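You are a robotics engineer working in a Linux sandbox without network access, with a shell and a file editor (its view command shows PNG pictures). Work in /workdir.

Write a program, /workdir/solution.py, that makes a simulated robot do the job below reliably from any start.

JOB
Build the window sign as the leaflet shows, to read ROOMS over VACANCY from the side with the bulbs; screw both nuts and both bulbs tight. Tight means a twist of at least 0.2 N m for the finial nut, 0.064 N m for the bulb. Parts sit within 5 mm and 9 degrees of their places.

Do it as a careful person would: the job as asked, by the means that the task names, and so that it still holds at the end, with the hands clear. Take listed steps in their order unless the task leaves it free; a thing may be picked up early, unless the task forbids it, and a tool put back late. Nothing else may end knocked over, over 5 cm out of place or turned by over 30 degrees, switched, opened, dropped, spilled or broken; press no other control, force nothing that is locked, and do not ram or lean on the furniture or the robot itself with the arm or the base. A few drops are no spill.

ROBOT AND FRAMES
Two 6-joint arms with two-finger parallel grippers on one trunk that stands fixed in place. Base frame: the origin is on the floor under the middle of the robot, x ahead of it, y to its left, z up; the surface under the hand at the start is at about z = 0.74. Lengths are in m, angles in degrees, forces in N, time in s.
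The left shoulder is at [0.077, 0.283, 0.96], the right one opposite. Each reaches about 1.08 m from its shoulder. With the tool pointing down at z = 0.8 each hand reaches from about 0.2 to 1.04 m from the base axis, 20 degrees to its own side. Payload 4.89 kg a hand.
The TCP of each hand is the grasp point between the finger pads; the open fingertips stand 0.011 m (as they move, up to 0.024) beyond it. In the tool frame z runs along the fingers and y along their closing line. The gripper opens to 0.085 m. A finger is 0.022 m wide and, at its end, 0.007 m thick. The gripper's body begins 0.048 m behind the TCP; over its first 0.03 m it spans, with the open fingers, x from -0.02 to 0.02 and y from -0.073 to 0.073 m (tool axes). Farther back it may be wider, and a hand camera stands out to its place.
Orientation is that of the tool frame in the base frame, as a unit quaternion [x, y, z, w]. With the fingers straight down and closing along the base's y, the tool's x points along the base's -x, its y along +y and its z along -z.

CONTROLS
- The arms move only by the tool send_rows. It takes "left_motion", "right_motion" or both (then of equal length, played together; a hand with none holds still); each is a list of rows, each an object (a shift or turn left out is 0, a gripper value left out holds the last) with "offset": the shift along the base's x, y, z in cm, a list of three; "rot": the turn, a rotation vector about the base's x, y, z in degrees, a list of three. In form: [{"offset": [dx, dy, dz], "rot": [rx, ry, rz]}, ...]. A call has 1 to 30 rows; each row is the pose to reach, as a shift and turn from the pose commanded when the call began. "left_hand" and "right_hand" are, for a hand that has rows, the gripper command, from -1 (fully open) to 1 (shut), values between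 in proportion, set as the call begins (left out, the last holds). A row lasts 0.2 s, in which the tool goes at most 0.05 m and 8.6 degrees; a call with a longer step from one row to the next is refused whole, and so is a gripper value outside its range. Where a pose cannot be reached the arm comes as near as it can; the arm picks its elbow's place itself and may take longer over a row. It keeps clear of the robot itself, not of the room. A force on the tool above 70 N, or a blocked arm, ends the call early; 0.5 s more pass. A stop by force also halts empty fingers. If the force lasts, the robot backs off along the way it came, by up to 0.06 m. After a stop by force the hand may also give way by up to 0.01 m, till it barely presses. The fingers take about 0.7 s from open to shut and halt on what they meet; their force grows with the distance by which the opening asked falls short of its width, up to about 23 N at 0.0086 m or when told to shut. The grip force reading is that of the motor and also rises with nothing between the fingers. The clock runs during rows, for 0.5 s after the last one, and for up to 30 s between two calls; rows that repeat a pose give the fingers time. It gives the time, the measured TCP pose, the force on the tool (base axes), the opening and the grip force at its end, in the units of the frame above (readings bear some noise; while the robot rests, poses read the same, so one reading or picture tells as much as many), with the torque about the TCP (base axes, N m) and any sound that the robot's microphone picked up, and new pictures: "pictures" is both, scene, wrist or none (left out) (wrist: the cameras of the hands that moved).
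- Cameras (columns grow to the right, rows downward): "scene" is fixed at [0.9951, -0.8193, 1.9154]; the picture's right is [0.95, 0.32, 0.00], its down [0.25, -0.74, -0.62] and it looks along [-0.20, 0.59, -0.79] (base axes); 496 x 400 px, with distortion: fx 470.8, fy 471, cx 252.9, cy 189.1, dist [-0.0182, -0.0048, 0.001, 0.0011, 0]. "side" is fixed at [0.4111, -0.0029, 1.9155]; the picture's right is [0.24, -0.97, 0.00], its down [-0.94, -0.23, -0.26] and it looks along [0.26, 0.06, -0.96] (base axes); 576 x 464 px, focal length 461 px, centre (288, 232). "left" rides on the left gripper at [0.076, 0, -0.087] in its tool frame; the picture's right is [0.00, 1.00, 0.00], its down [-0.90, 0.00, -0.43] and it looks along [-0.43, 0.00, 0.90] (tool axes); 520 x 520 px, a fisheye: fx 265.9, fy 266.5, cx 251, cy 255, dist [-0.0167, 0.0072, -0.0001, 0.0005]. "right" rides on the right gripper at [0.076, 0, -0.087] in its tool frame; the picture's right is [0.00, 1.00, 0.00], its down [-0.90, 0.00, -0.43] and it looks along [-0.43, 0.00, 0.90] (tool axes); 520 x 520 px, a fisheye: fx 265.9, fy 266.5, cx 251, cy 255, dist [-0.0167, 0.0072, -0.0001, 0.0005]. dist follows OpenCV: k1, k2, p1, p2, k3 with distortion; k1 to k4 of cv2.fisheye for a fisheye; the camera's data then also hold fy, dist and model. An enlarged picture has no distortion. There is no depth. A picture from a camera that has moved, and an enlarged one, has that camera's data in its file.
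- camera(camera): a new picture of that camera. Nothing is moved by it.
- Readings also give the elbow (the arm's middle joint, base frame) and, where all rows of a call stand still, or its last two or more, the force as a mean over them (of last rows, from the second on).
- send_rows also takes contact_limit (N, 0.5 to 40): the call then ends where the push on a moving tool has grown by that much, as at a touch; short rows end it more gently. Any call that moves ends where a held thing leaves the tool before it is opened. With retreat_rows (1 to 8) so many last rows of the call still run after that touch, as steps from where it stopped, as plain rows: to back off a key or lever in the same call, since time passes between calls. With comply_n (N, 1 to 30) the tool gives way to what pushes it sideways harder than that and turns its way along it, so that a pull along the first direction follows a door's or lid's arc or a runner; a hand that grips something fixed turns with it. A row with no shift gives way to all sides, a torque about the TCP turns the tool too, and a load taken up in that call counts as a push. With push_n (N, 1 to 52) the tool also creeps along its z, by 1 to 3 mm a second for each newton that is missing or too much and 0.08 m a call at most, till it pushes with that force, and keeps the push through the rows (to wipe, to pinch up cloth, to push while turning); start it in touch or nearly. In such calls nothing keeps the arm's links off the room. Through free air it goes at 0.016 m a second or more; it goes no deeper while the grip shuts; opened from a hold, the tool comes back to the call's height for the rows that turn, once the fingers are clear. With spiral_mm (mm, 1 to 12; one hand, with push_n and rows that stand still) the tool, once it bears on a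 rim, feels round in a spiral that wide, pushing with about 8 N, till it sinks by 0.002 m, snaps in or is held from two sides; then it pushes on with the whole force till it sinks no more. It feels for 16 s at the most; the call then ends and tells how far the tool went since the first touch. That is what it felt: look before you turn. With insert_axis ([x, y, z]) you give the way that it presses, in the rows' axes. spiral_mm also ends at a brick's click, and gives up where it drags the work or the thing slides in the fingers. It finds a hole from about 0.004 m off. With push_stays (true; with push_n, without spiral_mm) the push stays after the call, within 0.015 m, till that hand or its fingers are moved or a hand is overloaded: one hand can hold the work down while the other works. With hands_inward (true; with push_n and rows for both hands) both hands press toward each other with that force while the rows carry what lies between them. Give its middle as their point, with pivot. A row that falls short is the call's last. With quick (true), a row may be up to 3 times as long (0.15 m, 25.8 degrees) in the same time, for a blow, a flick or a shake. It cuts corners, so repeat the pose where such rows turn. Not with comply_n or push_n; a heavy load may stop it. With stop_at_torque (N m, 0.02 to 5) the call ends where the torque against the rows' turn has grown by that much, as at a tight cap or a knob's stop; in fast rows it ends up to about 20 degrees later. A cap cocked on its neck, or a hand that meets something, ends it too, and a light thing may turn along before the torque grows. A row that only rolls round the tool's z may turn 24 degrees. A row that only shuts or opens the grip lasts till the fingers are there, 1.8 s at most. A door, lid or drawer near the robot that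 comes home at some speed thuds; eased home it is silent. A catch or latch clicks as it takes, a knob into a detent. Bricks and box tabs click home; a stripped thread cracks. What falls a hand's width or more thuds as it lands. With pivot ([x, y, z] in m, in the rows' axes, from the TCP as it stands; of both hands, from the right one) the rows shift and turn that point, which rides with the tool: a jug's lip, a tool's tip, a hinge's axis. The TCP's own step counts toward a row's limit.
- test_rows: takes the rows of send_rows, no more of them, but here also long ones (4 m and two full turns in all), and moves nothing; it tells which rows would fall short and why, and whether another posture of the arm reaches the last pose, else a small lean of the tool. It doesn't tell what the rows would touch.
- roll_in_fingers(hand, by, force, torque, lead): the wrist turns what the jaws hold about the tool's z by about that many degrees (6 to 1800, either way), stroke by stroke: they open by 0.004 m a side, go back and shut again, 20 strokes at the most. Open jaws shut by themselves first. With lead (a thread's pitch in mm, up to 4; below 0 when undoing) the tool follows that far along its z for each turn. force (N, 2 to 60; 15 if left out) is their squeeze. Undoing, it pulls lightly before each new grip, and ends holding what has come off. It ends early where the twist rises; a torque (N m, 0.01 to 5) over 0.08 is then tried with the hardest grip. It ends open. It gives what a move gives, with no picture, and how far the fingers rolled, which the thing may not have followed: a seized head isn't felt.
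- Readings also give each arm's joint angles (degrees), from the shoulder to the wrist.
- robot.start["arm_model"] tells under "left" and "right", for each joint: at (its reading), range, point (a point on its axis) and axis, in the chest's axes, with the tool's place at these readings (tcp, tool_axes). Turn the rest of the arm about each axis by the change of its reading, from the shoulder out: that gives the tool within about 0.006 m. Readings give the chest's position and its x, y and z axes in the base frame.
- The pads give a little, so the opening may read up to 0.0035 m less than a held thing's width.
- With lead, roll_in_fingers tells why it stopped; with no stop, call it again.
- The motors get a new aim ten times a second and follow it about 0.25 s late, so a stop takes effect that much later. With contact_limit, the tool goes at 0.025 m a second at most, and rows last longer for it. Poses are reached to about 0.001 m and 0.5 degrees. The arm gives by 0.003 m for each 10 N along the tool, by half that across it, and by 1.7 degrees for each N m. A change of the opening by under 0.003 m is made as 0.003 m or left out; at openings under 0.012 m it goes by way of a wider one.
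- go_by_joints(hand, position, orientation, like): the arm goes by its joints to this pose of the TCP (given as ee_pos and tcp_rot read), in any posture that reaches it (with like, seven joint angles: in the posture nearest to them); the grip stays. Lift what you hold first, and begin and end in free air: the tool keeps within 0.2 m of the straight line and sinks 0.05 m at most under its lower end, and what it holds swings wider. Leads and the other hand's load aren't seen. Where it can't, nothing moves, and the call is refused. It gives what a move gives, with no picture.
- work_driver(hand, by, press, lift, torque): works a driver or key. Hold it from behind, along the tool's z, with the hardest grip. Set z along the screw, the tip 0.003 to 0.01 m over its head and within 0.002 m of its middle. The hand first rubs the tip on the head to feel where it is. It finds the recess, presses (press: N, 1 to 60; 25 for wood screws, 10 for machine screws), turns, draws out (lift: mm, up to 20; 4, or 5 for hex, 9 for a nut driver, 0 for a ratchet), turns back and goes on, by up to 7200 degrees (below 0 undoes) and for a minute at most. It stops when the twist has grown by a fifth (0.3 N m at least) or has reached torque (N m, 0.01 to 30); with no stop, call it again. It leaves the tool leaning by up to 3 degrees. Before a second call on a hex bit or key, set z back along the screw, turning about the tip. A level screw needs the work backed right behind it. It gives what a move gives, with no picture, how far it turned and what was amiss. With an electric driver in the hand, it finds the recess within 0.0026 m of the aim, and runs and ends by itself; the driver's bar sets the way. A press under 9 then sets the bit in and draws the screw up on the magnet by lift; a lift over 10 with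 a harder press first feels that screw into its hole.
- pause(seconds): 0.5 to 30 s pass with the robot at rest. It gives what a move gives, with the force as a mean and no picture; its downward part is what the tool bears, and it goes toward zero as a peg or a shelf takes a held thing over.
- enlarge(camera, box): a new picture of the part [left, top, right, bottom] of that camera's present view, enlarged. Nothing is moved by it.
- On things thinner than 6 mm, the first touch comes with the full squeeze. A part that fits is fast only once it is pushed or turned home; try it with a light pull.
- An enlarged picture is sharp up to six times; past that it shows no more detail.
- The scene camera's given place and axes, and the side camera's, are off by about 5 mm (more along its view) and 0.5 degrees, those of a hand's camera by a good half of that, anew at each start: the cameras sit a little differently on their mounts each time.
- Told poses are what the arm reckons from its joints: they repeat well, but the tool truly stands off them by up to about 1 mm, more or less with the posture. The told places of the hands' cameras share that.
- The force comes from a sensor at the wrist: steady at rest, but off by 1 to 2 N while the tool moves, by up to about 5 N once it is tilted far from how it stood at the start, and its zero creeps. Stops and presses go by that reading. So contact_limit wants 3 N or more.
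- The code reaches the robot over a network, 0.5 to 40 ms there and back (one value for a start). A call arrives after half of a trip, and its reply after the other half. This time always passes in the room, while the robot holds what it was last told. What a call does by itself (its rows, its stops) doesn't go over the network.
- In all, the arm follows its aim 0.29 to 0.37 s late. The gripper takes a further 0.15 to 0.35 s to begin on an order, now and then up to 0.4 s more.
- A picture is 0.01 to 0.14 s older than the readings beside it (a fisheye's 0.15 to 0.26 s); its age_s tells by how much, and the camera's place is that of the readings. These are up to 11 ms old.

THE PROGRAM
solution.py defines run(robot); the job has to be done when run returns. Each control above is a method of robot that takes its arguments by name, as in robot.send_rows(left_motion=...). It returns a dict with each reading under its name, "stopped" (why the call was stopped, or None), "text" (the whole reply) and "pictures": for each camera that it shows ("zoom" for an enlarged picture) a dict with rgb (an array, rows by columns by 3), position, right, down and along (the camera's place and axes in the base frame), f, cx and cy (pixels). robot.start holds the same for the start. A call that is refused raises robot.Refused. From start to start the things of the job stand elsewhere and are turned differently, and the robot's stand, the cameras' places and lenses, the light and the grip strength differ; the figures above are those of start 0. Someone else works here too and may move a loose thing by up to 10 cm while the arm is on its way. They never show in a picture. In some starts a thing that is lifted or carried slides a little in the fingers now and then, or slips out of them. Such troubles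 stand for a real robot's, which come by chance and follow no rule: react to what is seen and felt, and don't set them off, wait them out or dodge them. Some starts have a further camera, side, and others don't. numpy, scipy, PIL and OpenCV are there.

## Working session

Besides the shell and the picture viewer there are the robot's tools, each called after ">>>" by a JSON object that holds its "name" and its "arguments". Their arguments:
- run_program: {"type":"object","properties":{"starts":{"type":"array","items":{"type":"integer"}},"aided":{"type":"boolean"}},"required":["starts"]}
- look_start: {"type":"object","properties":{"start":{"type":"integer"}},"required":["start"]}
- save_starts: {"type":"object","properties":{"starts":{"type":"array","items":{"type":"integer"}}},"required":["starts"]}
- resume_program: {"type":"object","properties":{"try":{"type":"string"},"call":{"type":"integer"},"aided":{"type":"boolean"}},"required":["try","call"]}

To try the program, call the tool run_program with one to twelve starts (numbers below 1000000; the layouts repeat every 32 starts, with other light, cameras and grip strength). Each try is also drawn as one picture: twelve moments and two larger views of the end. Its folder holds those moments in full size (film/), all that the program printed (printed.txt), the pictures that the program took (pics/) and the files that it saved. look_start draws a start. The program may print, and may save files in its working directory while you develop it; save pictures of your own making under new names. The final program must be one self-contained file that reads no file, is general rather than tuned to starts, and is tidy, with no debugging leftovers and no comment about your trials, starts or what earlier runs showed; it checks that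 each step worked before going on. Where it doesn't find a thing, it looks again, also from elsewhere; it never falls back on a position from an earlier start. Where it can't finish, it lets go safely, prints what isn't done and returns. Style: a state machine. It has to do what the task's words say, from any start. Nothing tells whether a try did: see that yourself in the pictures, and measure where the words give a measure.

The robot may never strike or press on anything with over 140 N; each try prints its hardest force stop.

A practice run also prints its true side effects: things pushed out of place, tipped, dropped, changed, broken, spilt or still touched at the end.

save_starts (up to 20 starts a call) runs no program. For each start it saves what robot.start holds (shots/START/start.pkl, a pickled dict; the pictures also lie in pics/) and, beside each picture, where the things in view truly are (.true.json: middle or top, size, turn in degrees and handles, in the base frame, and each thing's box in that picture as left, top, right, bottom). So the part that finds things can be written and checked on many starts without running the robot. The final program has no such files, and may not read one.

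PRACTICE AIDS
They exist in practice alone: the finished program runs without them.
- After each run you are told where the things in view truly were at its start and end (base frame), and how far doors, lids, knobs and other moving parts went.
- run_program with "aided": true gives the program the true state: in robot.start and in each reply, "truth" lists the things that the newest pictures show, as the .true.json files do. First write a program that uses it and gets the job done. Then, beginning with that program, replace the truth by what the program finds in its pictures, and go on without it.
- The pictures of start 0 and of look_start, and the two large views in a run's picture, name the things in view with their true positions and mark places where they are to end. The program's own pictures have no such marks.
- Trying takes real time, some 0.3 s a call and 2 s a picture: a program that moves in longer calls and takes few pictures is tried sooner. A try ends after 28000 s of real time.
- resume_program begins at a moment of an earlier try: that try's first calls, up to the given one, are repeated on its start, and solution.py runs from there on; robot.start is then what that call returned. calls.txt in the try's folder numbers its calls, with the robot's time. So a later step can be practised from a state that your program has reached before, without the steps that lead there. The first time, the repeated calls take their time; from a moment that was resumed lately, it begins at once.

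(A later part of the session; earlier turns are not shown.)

```bash
cd /workdir && cat src/e_motion.py src/f_space.py src/g_plan.py
```

```text
# ---------------------------------------------------------------- the arms

DOWN = np.diag([-1.0, 1.0, -1.0])
UPPER_ARM, FOREARM, WRIST_OFFSET, WRIST_LINK, TOOL_LENGTH = 425.0, 392.0, 134.0, 100.0, 242.0
OPEN = 85.0


def tool_rotation(yaw, lean=(0, 0, 0)):
    return turn(lean) @ turn(yaw * Z) @ DOWN


def yaw_and_lean(pose):
    lean = swing(-Z, pose[:3, 2])
    return heading((turn(-lean) @ pose[:3, :3] @ DOWN)[:, 0]), lean


class Arm:
    """One arm with its gripper and camera; readings is shared by both and holds the newest reply."""

    def __init__(self, robot, name, readings):
        self.robot, self.name, self.readings = robot, name, readings
        self.side = 1 if name == 'left' else -1
        self.shoulder = 1000 * np.add(readings['chest position'], robot.start['arm_model'][name]['point'][0])
        self.fisheye, self.lens = robot.start['pictures'][name], Lens()
        self.aim, self.rest, self.other = self.pose, frame((400, 560 * self.side, 1100), DOWN), None
        self.load, self.grasp, self.slid = None, None, False

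    def reading(self, key):
        return np.array(self.readings[f'{self.name}_{key}'], float)

    @property
    def pose(self):
        return frame(1000 * self.reading('ee_pos'), Rotation.from_quat(self.reading('tcp_rot')).as_matrix())

    @property
    def width(self):
        return 1000 * float(self.reading('gripper_width'))

    @property
    def body(self):
        """The hand with what it holds, in the tool frame."""
        load = [self.load.shape.solids.moved(self.grasp)] if self.load else []
        return Solids.join([hand_solids(round(self.width))] + load)

    def balls(self):
        """Middles and radii of balls that wrap the arm where it waits: at rest, or where it is if it holds a thing."""
        tool = self.aim if self.load else self.rest
        joints = np.vstack([carry(tool, -120 * Z), (self.solve(tool) or self.solve(self.rest))[2], self.shoulder])
        links = np.vstack([np.linspace(a, b, 6) for a, b in zip(joints, joints[1:])])
        corners = carry(tool, self.body.corners)
        held = carry(tool @ self.grasp, self.load.shape.skin[::9]) if self.load else corners[:1]
        return np.vstack([links, corners, held]), np.r_[np.full(len(links), 70), np.full(len(corners) + len(held), 30)]

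    def solve(self, pose):
        """The elbow's bend, the wrist's roll and the arm's joints as points; None if out of reach."""
        wrist = pose[:3, 3] - TOOL_LENGTH * pose[:3, 2] - self.shoulder
        span = np.hypot(wrist[0], wrist[1])
        if span < 260:
            return None
        bearing = np.arctan2(wrist[1], wrist[0]) + np.arcsin(self.side * WRIST_OFFSET / span)
        out, across = np.array([np.cos(bearing), np.sin(bearing), 0]), np.array([-np.sin(bearing), np.cos(bearing), 0])
        local = np.array([out, across, Z]) @ pose[:3, :3] @ DOWN
        pitch, roll = np.arctan2(local[0, 2], local[2, 2]), np.degrees(np.arctan2(local[1, 0], local[1, 1]))
        inner = wrist - WRIST_LINK * (np.cos(pitch) * out - np.sin(pitch) * Z)
        forearm_end = inner + self.side * WRIST_OFFSET * across
        cosine = (forearm_end @ forearm_end - UPPER_ARM ** 2 - FOREARM ** 2) / (2 * UPPER_ARM * FOREARM)
        if not -0.85 < cosine < 0.98 or abs(local[1, 2]) > 0.94 or abs(pitch) > 1.5 or abs(roll) > 170:
            return None
        bend = np.arccos(cosine)
        rise = np.arctan2(forearm_end @ out, forearm_end[2]) - np.arctan2(FOREARM * np.sin(bend), UPPER_ARM + FOREARM * cosine)
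        elbow = UPPER_ARM * (np.sin(rise) * out + np.cos(rise) * Z)
        return np.degrees(bend), roll, self.shoulder + np.array([wrist, inner, forearm_end, elbow])

    def straight(self, start, goal, step=40.0, sweep=8.0):
        """Poses along a straight line, with the wrist turning the way that its joint allows."""
        (yaw, lean), (goal_yaw, goal_lean) = yaw_and_lean(start), yaw_and_lean(goal)
        change = (goal_yaw - yaw + 180) % 360 - 180
        ends = self.solve(start), self.solve(goal)
        if None not in ends:
            bearings = [heading(joints[2] - self.shoulder) + roll for _, roll, joints in ends]
            change += 360 * round((bearings[1] - bearings[0] - change) / 360)
        way = goal[:3, 3] - start[:3, 3]
        count = int(max(length(way) / step, (abs(change) + length(goal_lean - lean)) / sweep)) + 1
        return [frame(start[:3, 3] + way * share, tool_rotation(yaw + change * share, lean + (goal_lean - lean) * share))
                for share in np.arange(1, count + 1) / count]

    def call(self, control, **arguments):
        reply = getattr(self.robot, control)(**arguments)
        self.readings.update(reply)
        return reply

    def follow(self, poses, width=None, **options):
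        """Send the poses as rows; gives the reason if the arm was stopped on the way."""
        if width is not None:
            options[f'{self.name}_hand'] = float(np.clip(1 - 2 * width / OPEN, -1, 1))
        for first in range(0, len(poses), 20):
            part = poses[first:first + 20]
            options[f'{self.name}_motion'] = [{'offset': ((pose[:3, 3] - self.aim[:3, 3]) / 10).tolist(),
                                               'rot': turn_of(pose @ inverse(self.aim)).tolist()} for pose in part]
            stopped = self.call('send_rows', **options)['stopped']
            self.aim = part[-1]
            if stopped or 'push_n' in options or length(self.aim[:3, 3] - self.pose[:3, 3]) > 3:
                self.aim = self.pose
            if stopped:
                return stopped
        return None

    def move(self, goal, step=40.0, rest=0, **options):
        return self.follow(self.straight(self.aim, goal, step) + [goal] * rest, **options)

    def grip(self, width, rows=5):
        return self.follow([self.aim] * rows, width)

    def look(self, points, margin=6.0):
        """An enlarged picture that holds the points with a margin round them."""
        camera = self.pose @ self.lens.mount
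        local = carry(inverse(camera), np.reshape(points, (-1, 3)))
        off_axis = np.radians(np.minimum(angle(local, Z), 42))
        pixels = unit(local[:, :2]) * off_axis[:, None] * self.fisheye['f'] + (self.fisheye['cx'], self.fisheye['cy'])
        low, high = pixels.min(0), pixels.max(0)
        half = np.clip((high - low).max() / 2 + margin * self.fisheye['f'] / length(local).mean(), 43, 170)
        size = np.array(self.fisheye['rgb'].shape[1::-1])
        centre = np.clip((low + high) / 2, half + 40, size - half - 40)
        box = [int(edge) for edge in np.r_[centre - half, centre + half]]
        return View(self.robot.enlarge(camera=self.name, box=box)['pictures']['zoom'], self.lens, self.width)

    def watching(self, point, distance, yaw, slant, lead=12.0):
        """The tool pose whose camera sees the point from a distance, slanted off the vertical toward a heading."""
        rotation = turn(yaw * Z) @ turn((CAMERA_LEAN - lead - slant) * Y) @ DOWN
        sight = turn(yaw * Z) @ turn(-slant * Y) @ -Z
        return frame(point - distance * sight - rotation @ CAMERA[:3, 3], rotation)


# ---------------------------------------------------------------- room to move

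AMPLE = 30.0
ABOVE_LOOSE_THINGS = TABLE + 100.0
SHELF_AND_CHEST = Solids([Solids.row((900, -2000, 1330), (2000, 2000, 2000)), Solids.row((-200, -420, 0), (150, 420, 980))])


class Setback(Exception):
    """A step did not go as planned."""


class Space:
    """The room that these things, the furniture and the other arm leave to an arm."""

    def __init__(self, things, floor=ABOVE_LOOSE_THINGS):
        self.floor, self.balls = floor, functools.cache(Arm.balls)
        self.solids = solids_of(things)
        self.points = np.vstack([np.zeros((1, 3))] + [thing.hull for thing in things])
        self.tree = cKDTree(self.points)
        self.wall = max([1130.0] + [thing.middle[0] + 60 for thing in things])

    def gap(self, body, pose):
        """The distance from the things to these solids, which ride on the pose."""
        low, high = body.corners.min(0) - AMPLE, body.corners.max(0) + AMPLE
        local = carry(inverse(pose), self.points)
        near = local[((local > low) & (local < high)).all(1)]
        if not len(near):
            return AMPLE
        around = self.solids.near(carry(pose, (low + high) / 2), length(high - low) / 2)
        return min(body.distance(near).min(), around.distance(carry(pose, body.corners)).min(), AMPLE)

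    def room(self, arm, tool, body, floor=TABLE):
        """The least distance of the arm and of the body that rides on its tool; below zero out of reach."""
        posture = arm.solve(tool)
        if posture is None:
            return -AMPLE
        joints, corners = posture[2], carry(tool, body.corners)
        links = np.vstack([np.linspace(a, b, 6) for a, b in zip(joints, joints[1:])])
        middles, radii = self.balls(arm.other)
        clear = min(links[:, 2].min() - TABLE, SHELF_AND_CHEST.distance(links).min(), self.tree.query(links)[0].min(),
                    (cdist(links, middles) - radii).min()) - 65
        clear = min(clear, corners[:, 2].min() - floor, self.wall - corners[:, 0].max(), corners[:, 0].min() - 200,
                    (cdist(corners, middles) - radii).min())
        return clear if clear < 0 else min(clear, self.gap(body, tool))

    def route(self, arm, goal):
        """Poses that lead to the goal: straight if that is free, else up, across and down."""
        body, start = arm.body, arm.aim
        needed = min(self.room(arm, start, body), self.room(arm, goal, body), 8.0) - 2.0

        def lifted(pose, floor, inward):
            pose = shifted(pose, max(floor - carry(pose, body.corners)[:, 2].min(), 0) * Z)
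            return shifted(pose, inward * unit((arm.shoulder - pose[:3, 3]) * (1, 1, 0)))

        def free(one, two, floor, margin):
            return all(self.room(arm, pose, body, floor) > margin for pose in arm.straight(one, two, 20.0))

        for inward, extra in itertools.product((0, 40, 120, 250), (20, 50, 90, 140, 200)):
            ups = [lifted(pose, self.floor + 20, 0) for pose in (start, goal)]
            ups = [up if arm.solve(up) else pose for up, pose in zip(ups, (start, goal))]
            one, two = (lifted(up, self.floor + extra, inward) for up in ups)
            stops = [start, ups[0], one, two, ups[1], goal]
            legs = list(zip(stops, stops[1:]))
            if free(one, two, self.floor - 15, 15.0) and all(free(*leg, TABLE, needed) for leg in legs[:2] + legs[3:]):
                return [pose for a, b in legs if not np.allclose(a, b) for pose in arm.straight(a, b)]
        return None

    def viewpoints(self, arm, points, toward, distance):
        """Tool poses that show the points, best first: the camera lies from them nearest to a direction."""
        centre, now = points.mean(0), yaw_and_lean(arm.aim)[0]
        probes = points[::len(points) // 24 + 1]
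        options = []
        for yaw, slant, scale in grid(np.arange(0, 360, 20), (-36, -24, -12, 0, 12, 24, 36, 48, 60), (1.0, 0.8, 1.2)):
            pose = arm.watching(centre, distance * scale, yaw, slant)
            eye, posture = carry(pose, CAMERA[:3, 3]), arm.solve(pose)
            if posture is not None and posture[0] > 20 and abs(posture[1]) < 160:
                cost = (angle(eye - centre, toward) + 0.15 * angle(pose[:3, 2], -Z) + 40 * abs(scale - 1)
                        + 0.02 * abs((yaw - now + 180) % 360 - 180) + 0.1 * max(-arm.side * eye[1] - 100, 0))
                options.append((cost, eye, pose))
        options.sort(key=lambda option: option[0])
        cover = Solids(self.solids.rows[self.solids.gaps(probes).mean(1) > 0])
        if arm.other.load:
            cover = Solids.join([cover, hand_solids(round(arm.other.width)).moved(arm.other.aim)])
        chosen = []
        for cost, eye, pose in options:
            if len(chosen) >= 3 and cost > sorted(score for score, _ in chosen)[2]:
                break
            if self.room(arm, pose, arm.body, self.floor - 15) > 20:
                chosen.append((cost + 100 * cover.hide(probes, eye).mean(), pose))
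        return sorted(chosen, key=lambda option: option[0])[:3]


# ---------------------------------------------------------------- ways to hold things

ROUND = ('bulb', 'nut', 'pillar')
FINGER_ROOM, HAND_ROOM, HOVER = 14.0, 4.0, 45.0

# Where the pads may close on each kind: a point, the closing line, the width there and a cost.
PINCHES = {'tile': [((0, 0, 44), Y, 13.0, 0), ((0, 0, 34), X, 40.0, 30)],
           'bulb': [((0, 0, 30), Y, 25.0, 0)],
           'pillar': [((0, 0, 44), Y, 20.9, 0)],
           'nut': [((0, 0, 7), Y, 26.9, 0)],
           'rail': [((0, 0, 10), Y, 32.0, 0)],
           'board': [((0, 0, 54), Y, 8.0, 0)],
           'foot': [((0, POST_Y, 35), Y, 23.8, 0)]}

Grip = collections.namedtuple('Grip', 'tool width cost')
Move = collections.namedtuple('Move', 'cost arm start grip goal')


def open_hand(width):
    return hand_solids(round(min(width + FINGER_ROOM, OPEN)))


@functools.cache
def grips(kind):
    """The tool poses, in the thing's frame, at which the hand fits round it."""
    shape, found = SHAPES[kind], []
    for point, line, width, cost in PINCHES[kind]:
        sides = (line,) if kind in ROUND else (line, -line)
        for closing, lean, beyond in itertools.product(sides, range(0, 360, 15), (8, 4, 0, -4)):
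            along = turn(lean * closing) @ -Z
            tool = frame(point + (beyond - tip_reach(width)) * along, np.c_[np.cross(closing, along), closing, along])
            hand = open_hand(width).moved(tool)
            if min(hand.distance(shape.hull).min(), shape.solids.distance(hand.corners).min()) > 1.5:
                found.append(Grip(tool, width, cost + {8: 0, 4: 1, 0: 8, -4: 20}[beyond]))
    return found


def twins(kind, pose):
    """The poses in which a thing is no different from this one."""
    shape, poses = SHAPES[kind], [pose]
    if kind in ROUND:
        poses = [spun(pose, shape, (heading(pose[2]) + spin) * Z) for spin in range(0, 360, 15)]
    if kind in ('pillar', 'rail'):
        poses += [spun(one, shape, 180 * (X if kind == 'pillar' else Z)) for one in poses]
    return np.array(poses)


class Holds:
    """What it costs an arm to have each of some grips on a thing at a pose, and to rise from there."""

    def __init__(self, arm, kind, pose, options, space, rise=HOVER):
        self.arm, self.options, self.space, self.rise, self.known = arm, options, space, rise, {}
        self.poses = twins(kind, pose)
        self.tools = self.poses[None] @ np.array([grip.tool for grip in options])[:, None]
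        x_up, y_up, z_up, height = np.moveaxis(self.tools[..., 2, :], -1, 0)
        widths = np.array([[grip.width] for grip in options])
        tips = height + tip_reach(widths) * z_up - 11 * np.abs(x_up) - (widths / 2 + 7) * np.abs(y_up)
        lean = np.degrees(np.arccos(np.clip(-z_up, -1, 1)))
        self.bounds = 0.3 * lean + 0.004 * lean ** 2 + 60 * np.abs(y_up) + 12 * np.maximum(-x_up, 0)
        self.bounds[(lean > 63) | (tips < TABLE + 1.4) | (np.abs(y_up) > 0.72)] = np.inf

    def strain(self, tool, width):
        """The added cost of a tool pose that is near the end of the arm's reach or near other things."""
        postures = [self.arm.solve(shifted(tool, rise * Z)) for rise in (0, self.rise)]
        if None in postures:
            return np.inf
        room = self.space.room(self.arm, tool, open_hand(width), TABLE - 15)
        if room < HAND_ROOM or carry(tool, open_hand(width).corners[16:])[:, 2].min() < TABLE + 3:
            return np.inf
        bend, roll = min(posture[0] for posture in postures), abs(postures[0][1])
        return 3 * max(14 - room, 0) + max(30 - bend, 0) + 0.02 * roll + max(roll - 150, 0)

    def best(self, index):
        """The least cost of a grip, and the twin of the pose for which it has that cost."""
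        if index not in self.known:
            best = (np.inf, None)
            for twin in np.argsort(self.bounds[index]):
                if self.bounds[index, twin] >= best[0]:
                    break
                cost = self.bounds[index, twin] + self.strain(self.tools[index, twin], self.options[index].width)
                best = min(best, (cost, self.poses[twin]), key=lambda option: option[0])
            self.known[index] = best
        return self.known[index]


def cheapest(moves):
    return min((move for move in moves if move), key=lambda move: move.cost, default=None)


def best_move(start, goal):
    """The cheapest way for one arm to take a thing from one set of holds to another, or None."""
    extra = np.array([grip.cost for grip in start.options])
    bounds, best = start.bounds.min(1) + goal.bounds.min(1) + extra, None
    for index in np.argsort(bounds):
        if bounds[index] >= (best.cost if best else np.inf):
            break
        if start.best(index)[0] < np.inf and goal.best(index)[0] < np.inf:
            (taking, taken), (leaving, left) = start.best(index), goal.best(index)
            best = cheapest([best, Move(taking + leaving + extra[index], start.arm, taken, start.options[index], left)])
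    return best


def free_poses(rest, kind, space, table, near):
    """Poses of a thing that rests so on clear parts of the table, the clearest and nearest first."""
    shape, (low, high) = SHAPES[kind], table
    spots = grid(np.arange(low[0] + 100, 860, 15), np.arange(-480, 481, 15), [TABLE + 8])
    merit = np.minimum(space.solids.distance(spots), 90) - 0.04 * length(spots - near) - 0.03 * np.abs(spots[:, 1])
    for _ in range(8):
        spot = spots[merit.argmax()]
        merit[length(spots - spot) < 70] = -np.inf
        for yaw in yaw_steps(shape, rest, 1e-3 + length(carry(rest, shape.hull)[:, :2]).max() * np.pi / 5.9):
            pose = frame(spot * (1, 1, 0), turn(yaw * Z)) @ rest
            hull = carry(pose, shape.hull)[:, :2]
            if (hull > low + 35).all() and (hull < high).all() and space.gap(shape.solids, pose) > 20:
                yield pose


def turning_room(arm, point, width, space):
    """The widest range of yaws, highest first, through which the upright hand can turn with its TCP at a point."""
    runs = [[]]
    for yaw in range(360, -360, -10):
        tool = frame(point, tool_rotation(yaw))
        posture = arm.solve(shifted(tool, HOVER * Z))
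        free = posture and abs(posture[1]) < 160 and space.room(arm, tool, open_hand(width)) > 3
        if not free or len(runs[-1]) == 15:
            runs.append([])
        if free:
            runs[-1].append(yaw)
    return max(runs, key=len)
```

```bash
cd /workdir && cat src/a_geometry.py src/b_shapes.py
```

```text
"""Build the ROOMS / VACANCY window sign in the order of its leaflet.

Lengths are in millimetres and angles in degrees; poses are 4 x 4 matrices in the base frame.
Every thing is located by fitting a model of its edges to pictures of the hand cameras.
"""
import collections
import functools
import itertools

import cv2
import numpy as np
from scipy import ndimage
from scipy.spatial import cKDTree
from scipy.spatial.distance import cdist
from scipy.spatial.transform import Rotation

TABLE = 740.0
X, Y, Z = np.eye(3)


# ---------------------------------------------------------------- geometry

def turn(vector):
    return Rotation.from_rotvec(np.asarray(vector, float), degrees=True).as_matrix()


def turn_of(matrix):
    return Rotation.from_matrix(matrix[:3, :3]).as_rotvec(degrees=True)


def frame(at=(0, 0, 0), rot=None):
    pose = np.eye(4)
    pose[:3, 3] = at
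    if rot is not None:
        pose[:3, :3] = rot
    return pose


def shifted(pose, by):
    return frame(pose[:3, 3] + by, pose[:3, :3])


def inverse(pose):
    return frame(-pose[:3, :3].T @ pose[:3, 3], pose[:3, :3].T)


def carry(pose, points):
    return np.asarray(points, float) @ pose[:3, :3].T + pose[:3, 3]


def length(vectors):
    return np.linalg.norm(vectors, axis=-1)


def unit(vectors):
    return vectors / np.maximum(length(vectors), 1e-9)[..., None]


def dot(a, b):
    return np.einsum('...i,...i->...', a, b)


def angle(a, b):
    return np.degrees(np.arccos(np.clip(dot(unit(a), unit(b)), -1, 1)))


def heading(vector):
    return np.degrees(np.arctan2(vector[1], vector[0]))


def swing(a, b):
    """The rotation vector of the shortest turn that takes direction a to direction b."""
    return unit(np.cross(a, b)) * angle(a, b)


def grid(*axes):
    return np.stack(np.meshgrid(*axes, indexing='ij'), -1).reshape(-1, len(axes)).astype(float)


class Solids:
    """Boxes and cylinders, one a row: middle (3), half sizes (3), round (1), axes (9)."""

    def __init__(self, rows):
        self.rows = np.asarray(rows, float).reshape(-1, 16)
        self.middle, self.half = self.rows[:, :3], self.rows[:, 3:6]
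        self.round, self.axes = self.rows[:, 6] > 0, self.rows[:, 7:].reshape(-1, 3, 3)

    @staticmethod
    def row(low, high, is_round=False):
        low, high = np.minimum(low, high), np.maximum(low, high)
        return np.r_[(low + high) / 2, (high - low) / 2, is_round, np.eye(3).ravel()]

    @staticmethod
    def join(many):
        return Solids(np.vstack([np.zeros((0, 16))] + [one.rows for one in many]))

    def moved(self, pose):
        axes = (pose[:3, :3] @ self.axes).reshape(-1, 9)
        return Solids(np.c_[carry(pose, self.middle), self.half, self.round, axes])

    def grown(self, by):
        return Solids(np.c_[self.middle, np.maximum(self.half + by, 0.01), self.rows[:, 6:]])

    def corners(self):
        """Points that span the solids: eight a box and sixteen a cylinder."""
        square = grid((-1, 1), (-1, 1), (-1, 1))
        ring = np.array([(np.cos(k * np.pi / 4), np.sin(k * np.pi / 4), z) for k in range(8) for z in (-1, 1)])
        return np.vstack([middle + ((ring if is_round else square) * half) @ axes.T for middle, half, is_round, axes
                          in zip(self.middle, self.half, self.round, self.axes)])

    def local(self, points):
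        return (points[None] - self.middle[:, None]) @ self.axes

    def gaps(self, points):
        """Signed distances, solids by points."""
        local = self.local(points)
        over = np.abs(local) - self.half[:, None]
        over[self.round, :, 0] = length(local[self.round, :, :2]) - self.half[self.round, :1]
        over[self.round, :, 1] = -1e6
        return length(np.maximum(over, 0)) + np.minimum(over.max(-1), 0)

    def near(self, point, within):
        return Solids(self.rows[self.gaps(np.asarray(point, float)[None])[:, 0] < within])

    def distance(self, points):
        return self.gaps(points).min(0) if len(self.rows) else np.full(len(points), 1e6)

    def hide(self, points, eye):
        """Which points have a solid between them and the eye."""
        if not len(self.rows) or not len(points):
            return np.zeros(len(points), bool)
        start = self.local(eye[None])
        way = self.local(points) - start + 1e-9
        one, two = (-self.half[:, None] - start) / way, (self.half[:, None] - start) / way
        enter, leave = np.minimum(one, two), np.maximum(one, two)
        flat_start, flat_way = start[self.round, :, :2], way[self.round, :, :2]
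        a, b = dot(flat_way, flat_way), (flat_start * flat_way).sum(-1)
        square = b * b - a * (dot(flat_start, flat_start) - self.half[self.round, :1] ** 2)
        root = np.sign(square) * np.sqrt(np.abs(square))
        enter[self.round, :, 0], leave[self.round, :, 0] = (-b - root) / a, (-b + root) / a
        enter, leave = enter.max(-1), leave.min(-1)
        return ((enter < leave) & (enter < 1) & (leave > 0)).any(0)


# ---------------------------------------------------------------- models of the things

class Shape:
    """A rigid model: solids, edges, turned surfaces and coloured spots of its skin."""

    def __init__(self, colour):
        self.colour = colour
        self.blocks, self.lines, self.turned, self.spots = [], [], [], []

    def line(self, points, one, two, radius=0.0, weight=1.0):
        """An edge through the points, between faces with these normals, rounded by the radius."""
        along = unit(np.gradient(points, axis=0))
        columns = [points, along, one + 0 * points, two + 0 * points, np.tile([radius, weight], (len(points), 1))]
        self.lines.append(np.hstack(columns))

    def straight(self, start, end, one, two=None, radius=0.0, weight=1.0):
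        start, end = np.asarray(start, float), np.asarray(end, float)
        count = max(int(length(end - start)), 4)
        share = (np.arange(count)[:, None] + 1) / (count + 1)
        self.line(start + share * (end - start), one, one if two is None else two, radius, weight)

    def box(self, low, high, radius=0.0, weight=1.0, paint=True):
        low, high = np.array(low, float), np.array(high, float)
        self.blocks.append(Solids.row(low, high))
        middle, half = (low + high) / 2, (high - low) / 2 - radius
        for axis in range(3):
            along, first, second = np.roll(np.eye(3), -axis, 0)
            for one, two in itertools.product((first, -first), (second, -second)):
                centre = middle + (one + two) * half
                if weight:
                    self.straight(centre - along * half, centre + along * half, one, two, radius, weight)
            steps = [np.linspace(-1, 1, 2 * int(size / 8) + 3)[1::2] for size in 2 * half]
            for side in (-1, 1):
                steps[axis] = [side]
                self.paint(middle + grid(*steps) * (half + radius), along * side, self.colour if paint else None)

    def paint(self, points, normals, colour):
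        self.spots.append((points, normals + 0 * points, colour))

    def opening(self, x, y, z, weight=1.0):
        """The rim of a rectangular hollow in a top face."""
        corners = [(x[0], y[0], z), (x[1], y[0], z), (x[1], y[1], z), (x[0], y[1], z)]
        for start, end in zip(corners, corners[1:] + corners[:1]):
            self.straight(start, end, Z, weight=weight)

    @staticmethod
    def spokes(radius, spacing=1.0):
        turns = np.linspace(0, 2 * np.pi, max(int(2 * np.pi * radius / spacing), 6), endpoint=False)
        return np.c_[np.cos(turns), np.sin(turns), 0 * turns]

    def hole(self, centre, radius, normal=Z, weight=2.0):
        self.line(np.array(centre, float) + radius * self.spokes(radius, 0.5), normal, normal, weight=weight)

    def lathe(self, profile, at=(0, 0), rims=(), colour=None, weight=1.0):
        """A turned body from its (radius, height) profile, bottom up; rims lists its sharp corners."""
        profile, foot = np.array(profile, float), np.r_[at, 0.0]
        steps = np.diff(profile, axis=0)
        normals = np.vstack([(0, -1), unit(np.c_[steps[:, 1], -steps[:, 0]]), (0, 1)])
        for (radius, height), step, normal in zip(profile, steps, normals[1:]):
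            if step[1] > 0:
                count = max(int(length(step) / 0.7), 2)
                along = (radius, height) + (np.arange(count)[:, None] + 0.5) / count * step
                self.turned.append(np.c_[along, np.tile(np.r_[normal, unit(step), at, weight], (count, 1))])
                slices = int(abs(step[0]) / 2) + 1
                for k in range(slices):
                    (r0, z0), (r1, z1) = (radius, height) + np.array([[k], [k + 1]]) / slices * step
                    inner = min(r0, r1)
                    self.blocks.append(Solids.row(foot + (-inner, -inner, z0), foot + (inner, inner, z1), True))
            count = int(length(step) / 5) + 1
            for r, z in (radius, height) + (np.arange(count)[:, None] + 0.5) / count * step:
                out = self.spokes(r, 5)
                self.paint(foot + r * out + z * Z, normal[0] * out + normal[1] * Z, colour or self.colour)
        for index in rims:
            (radius, height), below, above = profile[index], normals[index], normals[index + 1]
            out = self.spokes(radius, 0.7)
            self.line(foot + radius * out + height * Z, below[0] * out + below[1] * Z,
                      above[0] * out + above[1] * Z, weight=weight)

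    def finish(self):
        self.solids = Solids(self.blocks)
        self.edges = np.vstack(self.lines)
        self.sides = np.vstack([np.zeros((0, 9))] + self.turned)
        self.skin = np.vstack([points for points, _, _ in self.spots])
        self.skin_normals = np.vstack([normals for _, normals, _ in self.spots])
        self.skin_colours = np.concatenate([[str(colour)] * len(points) for points, _, colour in self.spots])
        self.hull = np.vstack([self.edges[::4, :3], self.skin])
        low, high = self.hull.min(0), self.hull.max(0)
        self.middle, self.radius = (low + high) / 2, length(high - low) / 2
        return self

    def outline(self, eye):
        """The edges as seen from the eye: points, directions, weights and outward normals on the silhouette."""
        points, along, one, two = (self.edges[:, k:k + 3] for k in (0, 3, 6, 9))
        radius, weight = self.edges[:, 12], self.edges[:, 13]
        sight, inner = unit(eye - points), self.solids.grown(-0.4)
        shows_one, shows_two = dot(one, sight) > 0.03, dot(two, sight) > 0.03
        limb = shows_one != shows_two
        across = unit(np.cross(along, sight))
        across *= np.sign(dot(across, one + two))[:, None]
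        points = points + radius[:, None] * np.where(limb[:, None], across, unit(one + two))
        weight = weight * np.where(limb | (dot(one, two) > 0.999), 1.0, 0.3 * (dot(one, two) < 0.9))
        seen = shows_one | shows_two
        seen[seen] = ~inner.hide((points + 0.4 * radius[:, None] * (one + two))[seen], eye)
        parts = [(points[seen], along[seen], weight[seen], (across * limb[:, None])[seen])]
        r, z, nr, nz, tr, tz, cx, cy, weight = self.sides.T
        cosine = (r - nz * (eye[2] - z) / nr) / np.maximum(np.hypot(eye[0] - cx, eye[1] - cy), 1e-6)
        for side in (-1, 1):
            bearing = np.arctan2(eye[1] - cy, eye[0] - cx) + side * np.arccos(np.clip(cosine, -1, 1))
            c, s = np.cos(bearing), np.sin(bearing)
            points = np.c_[cx + r * c, cy + r * s, z]
            seen = (np.abs(cosine) < 0.97) & ~inner.hide(points, eye)
            parts.append((points[seen], np.c_[tr * c, tr * s, tz][seen], weight[seen], np.c_[nr * c, nr * s, nz][seen]))
        return [np.concatenate(column) for column in zip(*parts)]


FOOT_TOP, POCKET_TOP, SOCKET_TOP, POST_TOP = 28.0, 37.3, 42.0, 126.0
END, POST_Y, SOCKET_Y, POCKET_PITCH = 182.0, 20.0, -32.0, 45.0
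TILE_HEIGHT, PILLAR_HEIGHT, RAIL_HEIGHT = 64.0, 66.0, 20.0


def foot_shape():
    shape = Shape('dark')
    shape.box((-204.8, -54.8, 0.8), (204.8, 54.8, FOOT_TOP), radius=4.0, weight=0.4)
    shape.box((-160.9, POST_Y - 11.9, FOOT_TOP - 5), (160.9, POST_Y + 11.9, POCKET_TOP), weight=0.3)
    for x in POCKET_PITCH * np.arange(-3, 4):
        shape.opening((x - 20.6, x + 20.6), (POST_Y - 6.6, POST_Y + 6.6), POCKET_TOP, 0.5)
    for x in (-END, END):
        shape.lathe([(10.9, FOOT_TOP), (10.9, SOCKET_TOP - 0.6), (10.3, SOCKET_TOP)], (x, SOCKET_Y), (1,), 'brass')
        shape.hole((x, SOCKET_Y, SOCKET_TOP), 6.45)
        shape.lathe([(3.9, FOOT_TOP), (3.9, POST_TOP - 1.5), (2.95, POST_TOP)], (x, POST_Y), (1, 2), 'brass')
    return shape.finish()


def tile_shape():
    shape = Shape('cream')
    shape.box((-20, -6, 0), (20, 6, TILE_HEIGHT), radius=1.5)
    return shape.finish()


def bulb_shape():
    shape = Shape('orange')
    shape.lathe([(5.8, 0), (5.8, 14.8)], rims=(0,), colour='steel', weight=0.4)
    shape.lathe([(6.4, 14.8), (12.5, 21.4), (12.5, 39.4), (10.4, 45.4), (4, 49.4)], rims=(1, 3, 4))
    return shape.finish()


def nut_shape():
    shape = Shape('brass')
    shape.lathe([(13.45, 0), (13.45, 13.8), (12.65, 14.7), (10.05, 14.7), (8.7, 20), (1.9, 28.6)], rims=(0, 1, 3, 5))
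    return shape.finish()


def pillar_shape():
    shape = Shape('brown')
    shape.lathe([(9.85, 0), (10.45, 0.6), (10.45, PILLAR_HEIGHT - 0.6), (9.85, PILLAR_HEIGHT)], rims=(1, 2))
    for z in (5.9, PILLAR_HEIGHT - 7.3):
        shape.lathe([(11.45, z), (11.45, z + 1.4)], rims=(0, 1), colour='brass')
    shape.hole((0, 0, PILLAR_HEIGHT), 4.6)
    shape.hole((0, 0, 0), 4.6, -Z)
    return shape.finish()


def rail_shape():
    shape = Shape('brown')
    shape.box((-199.9, -16, 0), (199.9, 16, RAIL_HEIGHT))
    shape.opening((-90.7, 90.7), (-4.6, 4.6), RAIL_HEIGHT)
    for x in (-END, END):
        shape.hole((x, 0, RAIL_HEIGHT), 4.8)
        shape.hole((x, 0, 0), 4.8, -Z)
    return shape.finish()


def board_shape():
    shape = Shape('green')
    arc = np.linspace(0, np.pi, 17)
    corners = [(-89.4, 0), (89.4, 0)] + list(zip(89.4 * np.cos(arc), 54.6 + 21.45 * np.sin(arc)))
    corners = [np.array([x, 0, z]) for x, z in corners]
    for before, start, end in zip(np.roll(corners, 1, 0), corners, np.roll(corners, -1, 0)):
        outward = unit(np.cross(Y, end - start))
        shape.straight(start - 3.4 * Y, start + 3.4 * Y, outward, unit(np.cross(Y, start - before)), 0.55, 4.0)
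        for face in (-Y, Y):
            shape.straight(start + 3.4 * face, end + 3.4 * face, face, outward, 0.55)
    for x, height in ((90, 54.6), (70, 68), (35, 74.4)):
        shape.box((-x, -4, 0), (x, 4, height), weight=0)
    return shape.finish()


def block_shape(half_long, half_wide, pockets=(), holes=()):
    """A wooden holder."""
    shape = Shape('wood')
    shape.box((-half_long, -half_wide, 0), (half_long, half_wide, 16))
    for x, along, across in pockets:
        shape.opening((x - along, x + along), (-across, across), 16, 0.5)
    for x in holes:
        shape.hole((x, 0, 16), 7, weight=0.5)
    return shape.finish()


def leaflet_shape():
    """A leaning sheet on its easel, told by its darkest drawings."""
    shape = Shape('ink')
    sheet = frame((0, 0, 5), turn(-30 * X))
    corners = list(carry(sheet, [(-210, 0, 0), (210, 0, 0), (210, 0, 297), (-210, 0, 297)]))
    facing = -sheet[:3, 1]
    for start, end in zip(corners, corners[1:] + corners[:1]):
        shape.straight(start, end, facing)
    for x, z, colour in (((80, 190), (32, 52), 'ink'), ((-40, 40), (24, 32), 'ink'), ((-170, -95), (198, 204), 'ink'),
                         ((80, 190), (2, 18), 'paper'), ((80, 190), (64, 74), 'paper'), ((-160, -110), (225, 255), 'paper'),
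                         ((20, 200), (272, 290), 'paper')):
        shape.paint(carry(sheet, grid(np.arange(*x, 6.0), [0], np.arange(*z, 6.0))), facing, colour)
    shape.paint(carry(sheet, grid(np.arange(-210, 211, 15.0), [0], np.linspace(0, 297, 21))), facing, None)
    shape.paint(grid([-210, 210], np.arange(0, 200, 15.0), np.arange(0, 60, 15.0)), facing, None)
    shape.blocks = list(Solids(Solids.row((-210, 0.5, 0), (210, 120, 297))).moved(sheet).rows)
    return shape.finish()


SHAPES = {'foot': foot_shape(), 'tile': tile_shape(), 'bulb': bulb_shape(), 'nut': nut_shape(),
          'pillar': pillar_shape(), 'rail': rail_shape(), 'board': board_shape(), 'leaflet': leaflet_shape(),
          'rack': block_shape(104.5, 25, [(x, 23, 7.5) for x in (-76, -25.3, 25.3, 76)]),
          'stand': block_shape(99.7, 25, [(0, 91.9, 5.5)]), 'holder': block_shape(54.8, 20, holes=(-30, 30))}


def tip_reach(width):
    """How far the fingertips stand beyond the TCP at this opening."""
    return np.sqrt(57.1 ** 2 - (width / 2 - 5.4) ** 2) - 32.4


@functools.cache
def hand_solids(width):
    """Fingers, links, body, camera and wrist in the tool frame; the first two are the pads."""
    tip, gap = tip_reach(width), width / 2
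    sided = [((-11, gap, tip - 37.5), (11, gap + 7, tip)),
             ((-8, gap + 7, tip - 40), (8, gap + 14.5, tip - 6.5)),
             ((-16, gap + 0.5, tip - 56), (16, gap + 30, tip - 37.5)),
             ((-19.5, min(gap, 10), -96), (19.5, 66 + width / 12, tip - 56 - (85 - width) / 6)),
             ((-19.5, gap + 0.5, -70), (19.5, gap + 42 - width / 7, tip - 50))]
    rows = [Solids.row(np.multiply(low, (1, side, 1)), np.multiply(high, (1, side, 1)))
            for low, high in sided for side in (-1, 1)]
    rows += [Solids.row((-19, -41, -105), (19, 41, -48)), Solids.row((-55, -14, -121), (-30, 14, -82)),
             Solids.row((-41, -41, -312), (41, 41, -100), True), Solids.row((35, -15, -124), (98, 15, -81))]
    return Solids(rows)
```

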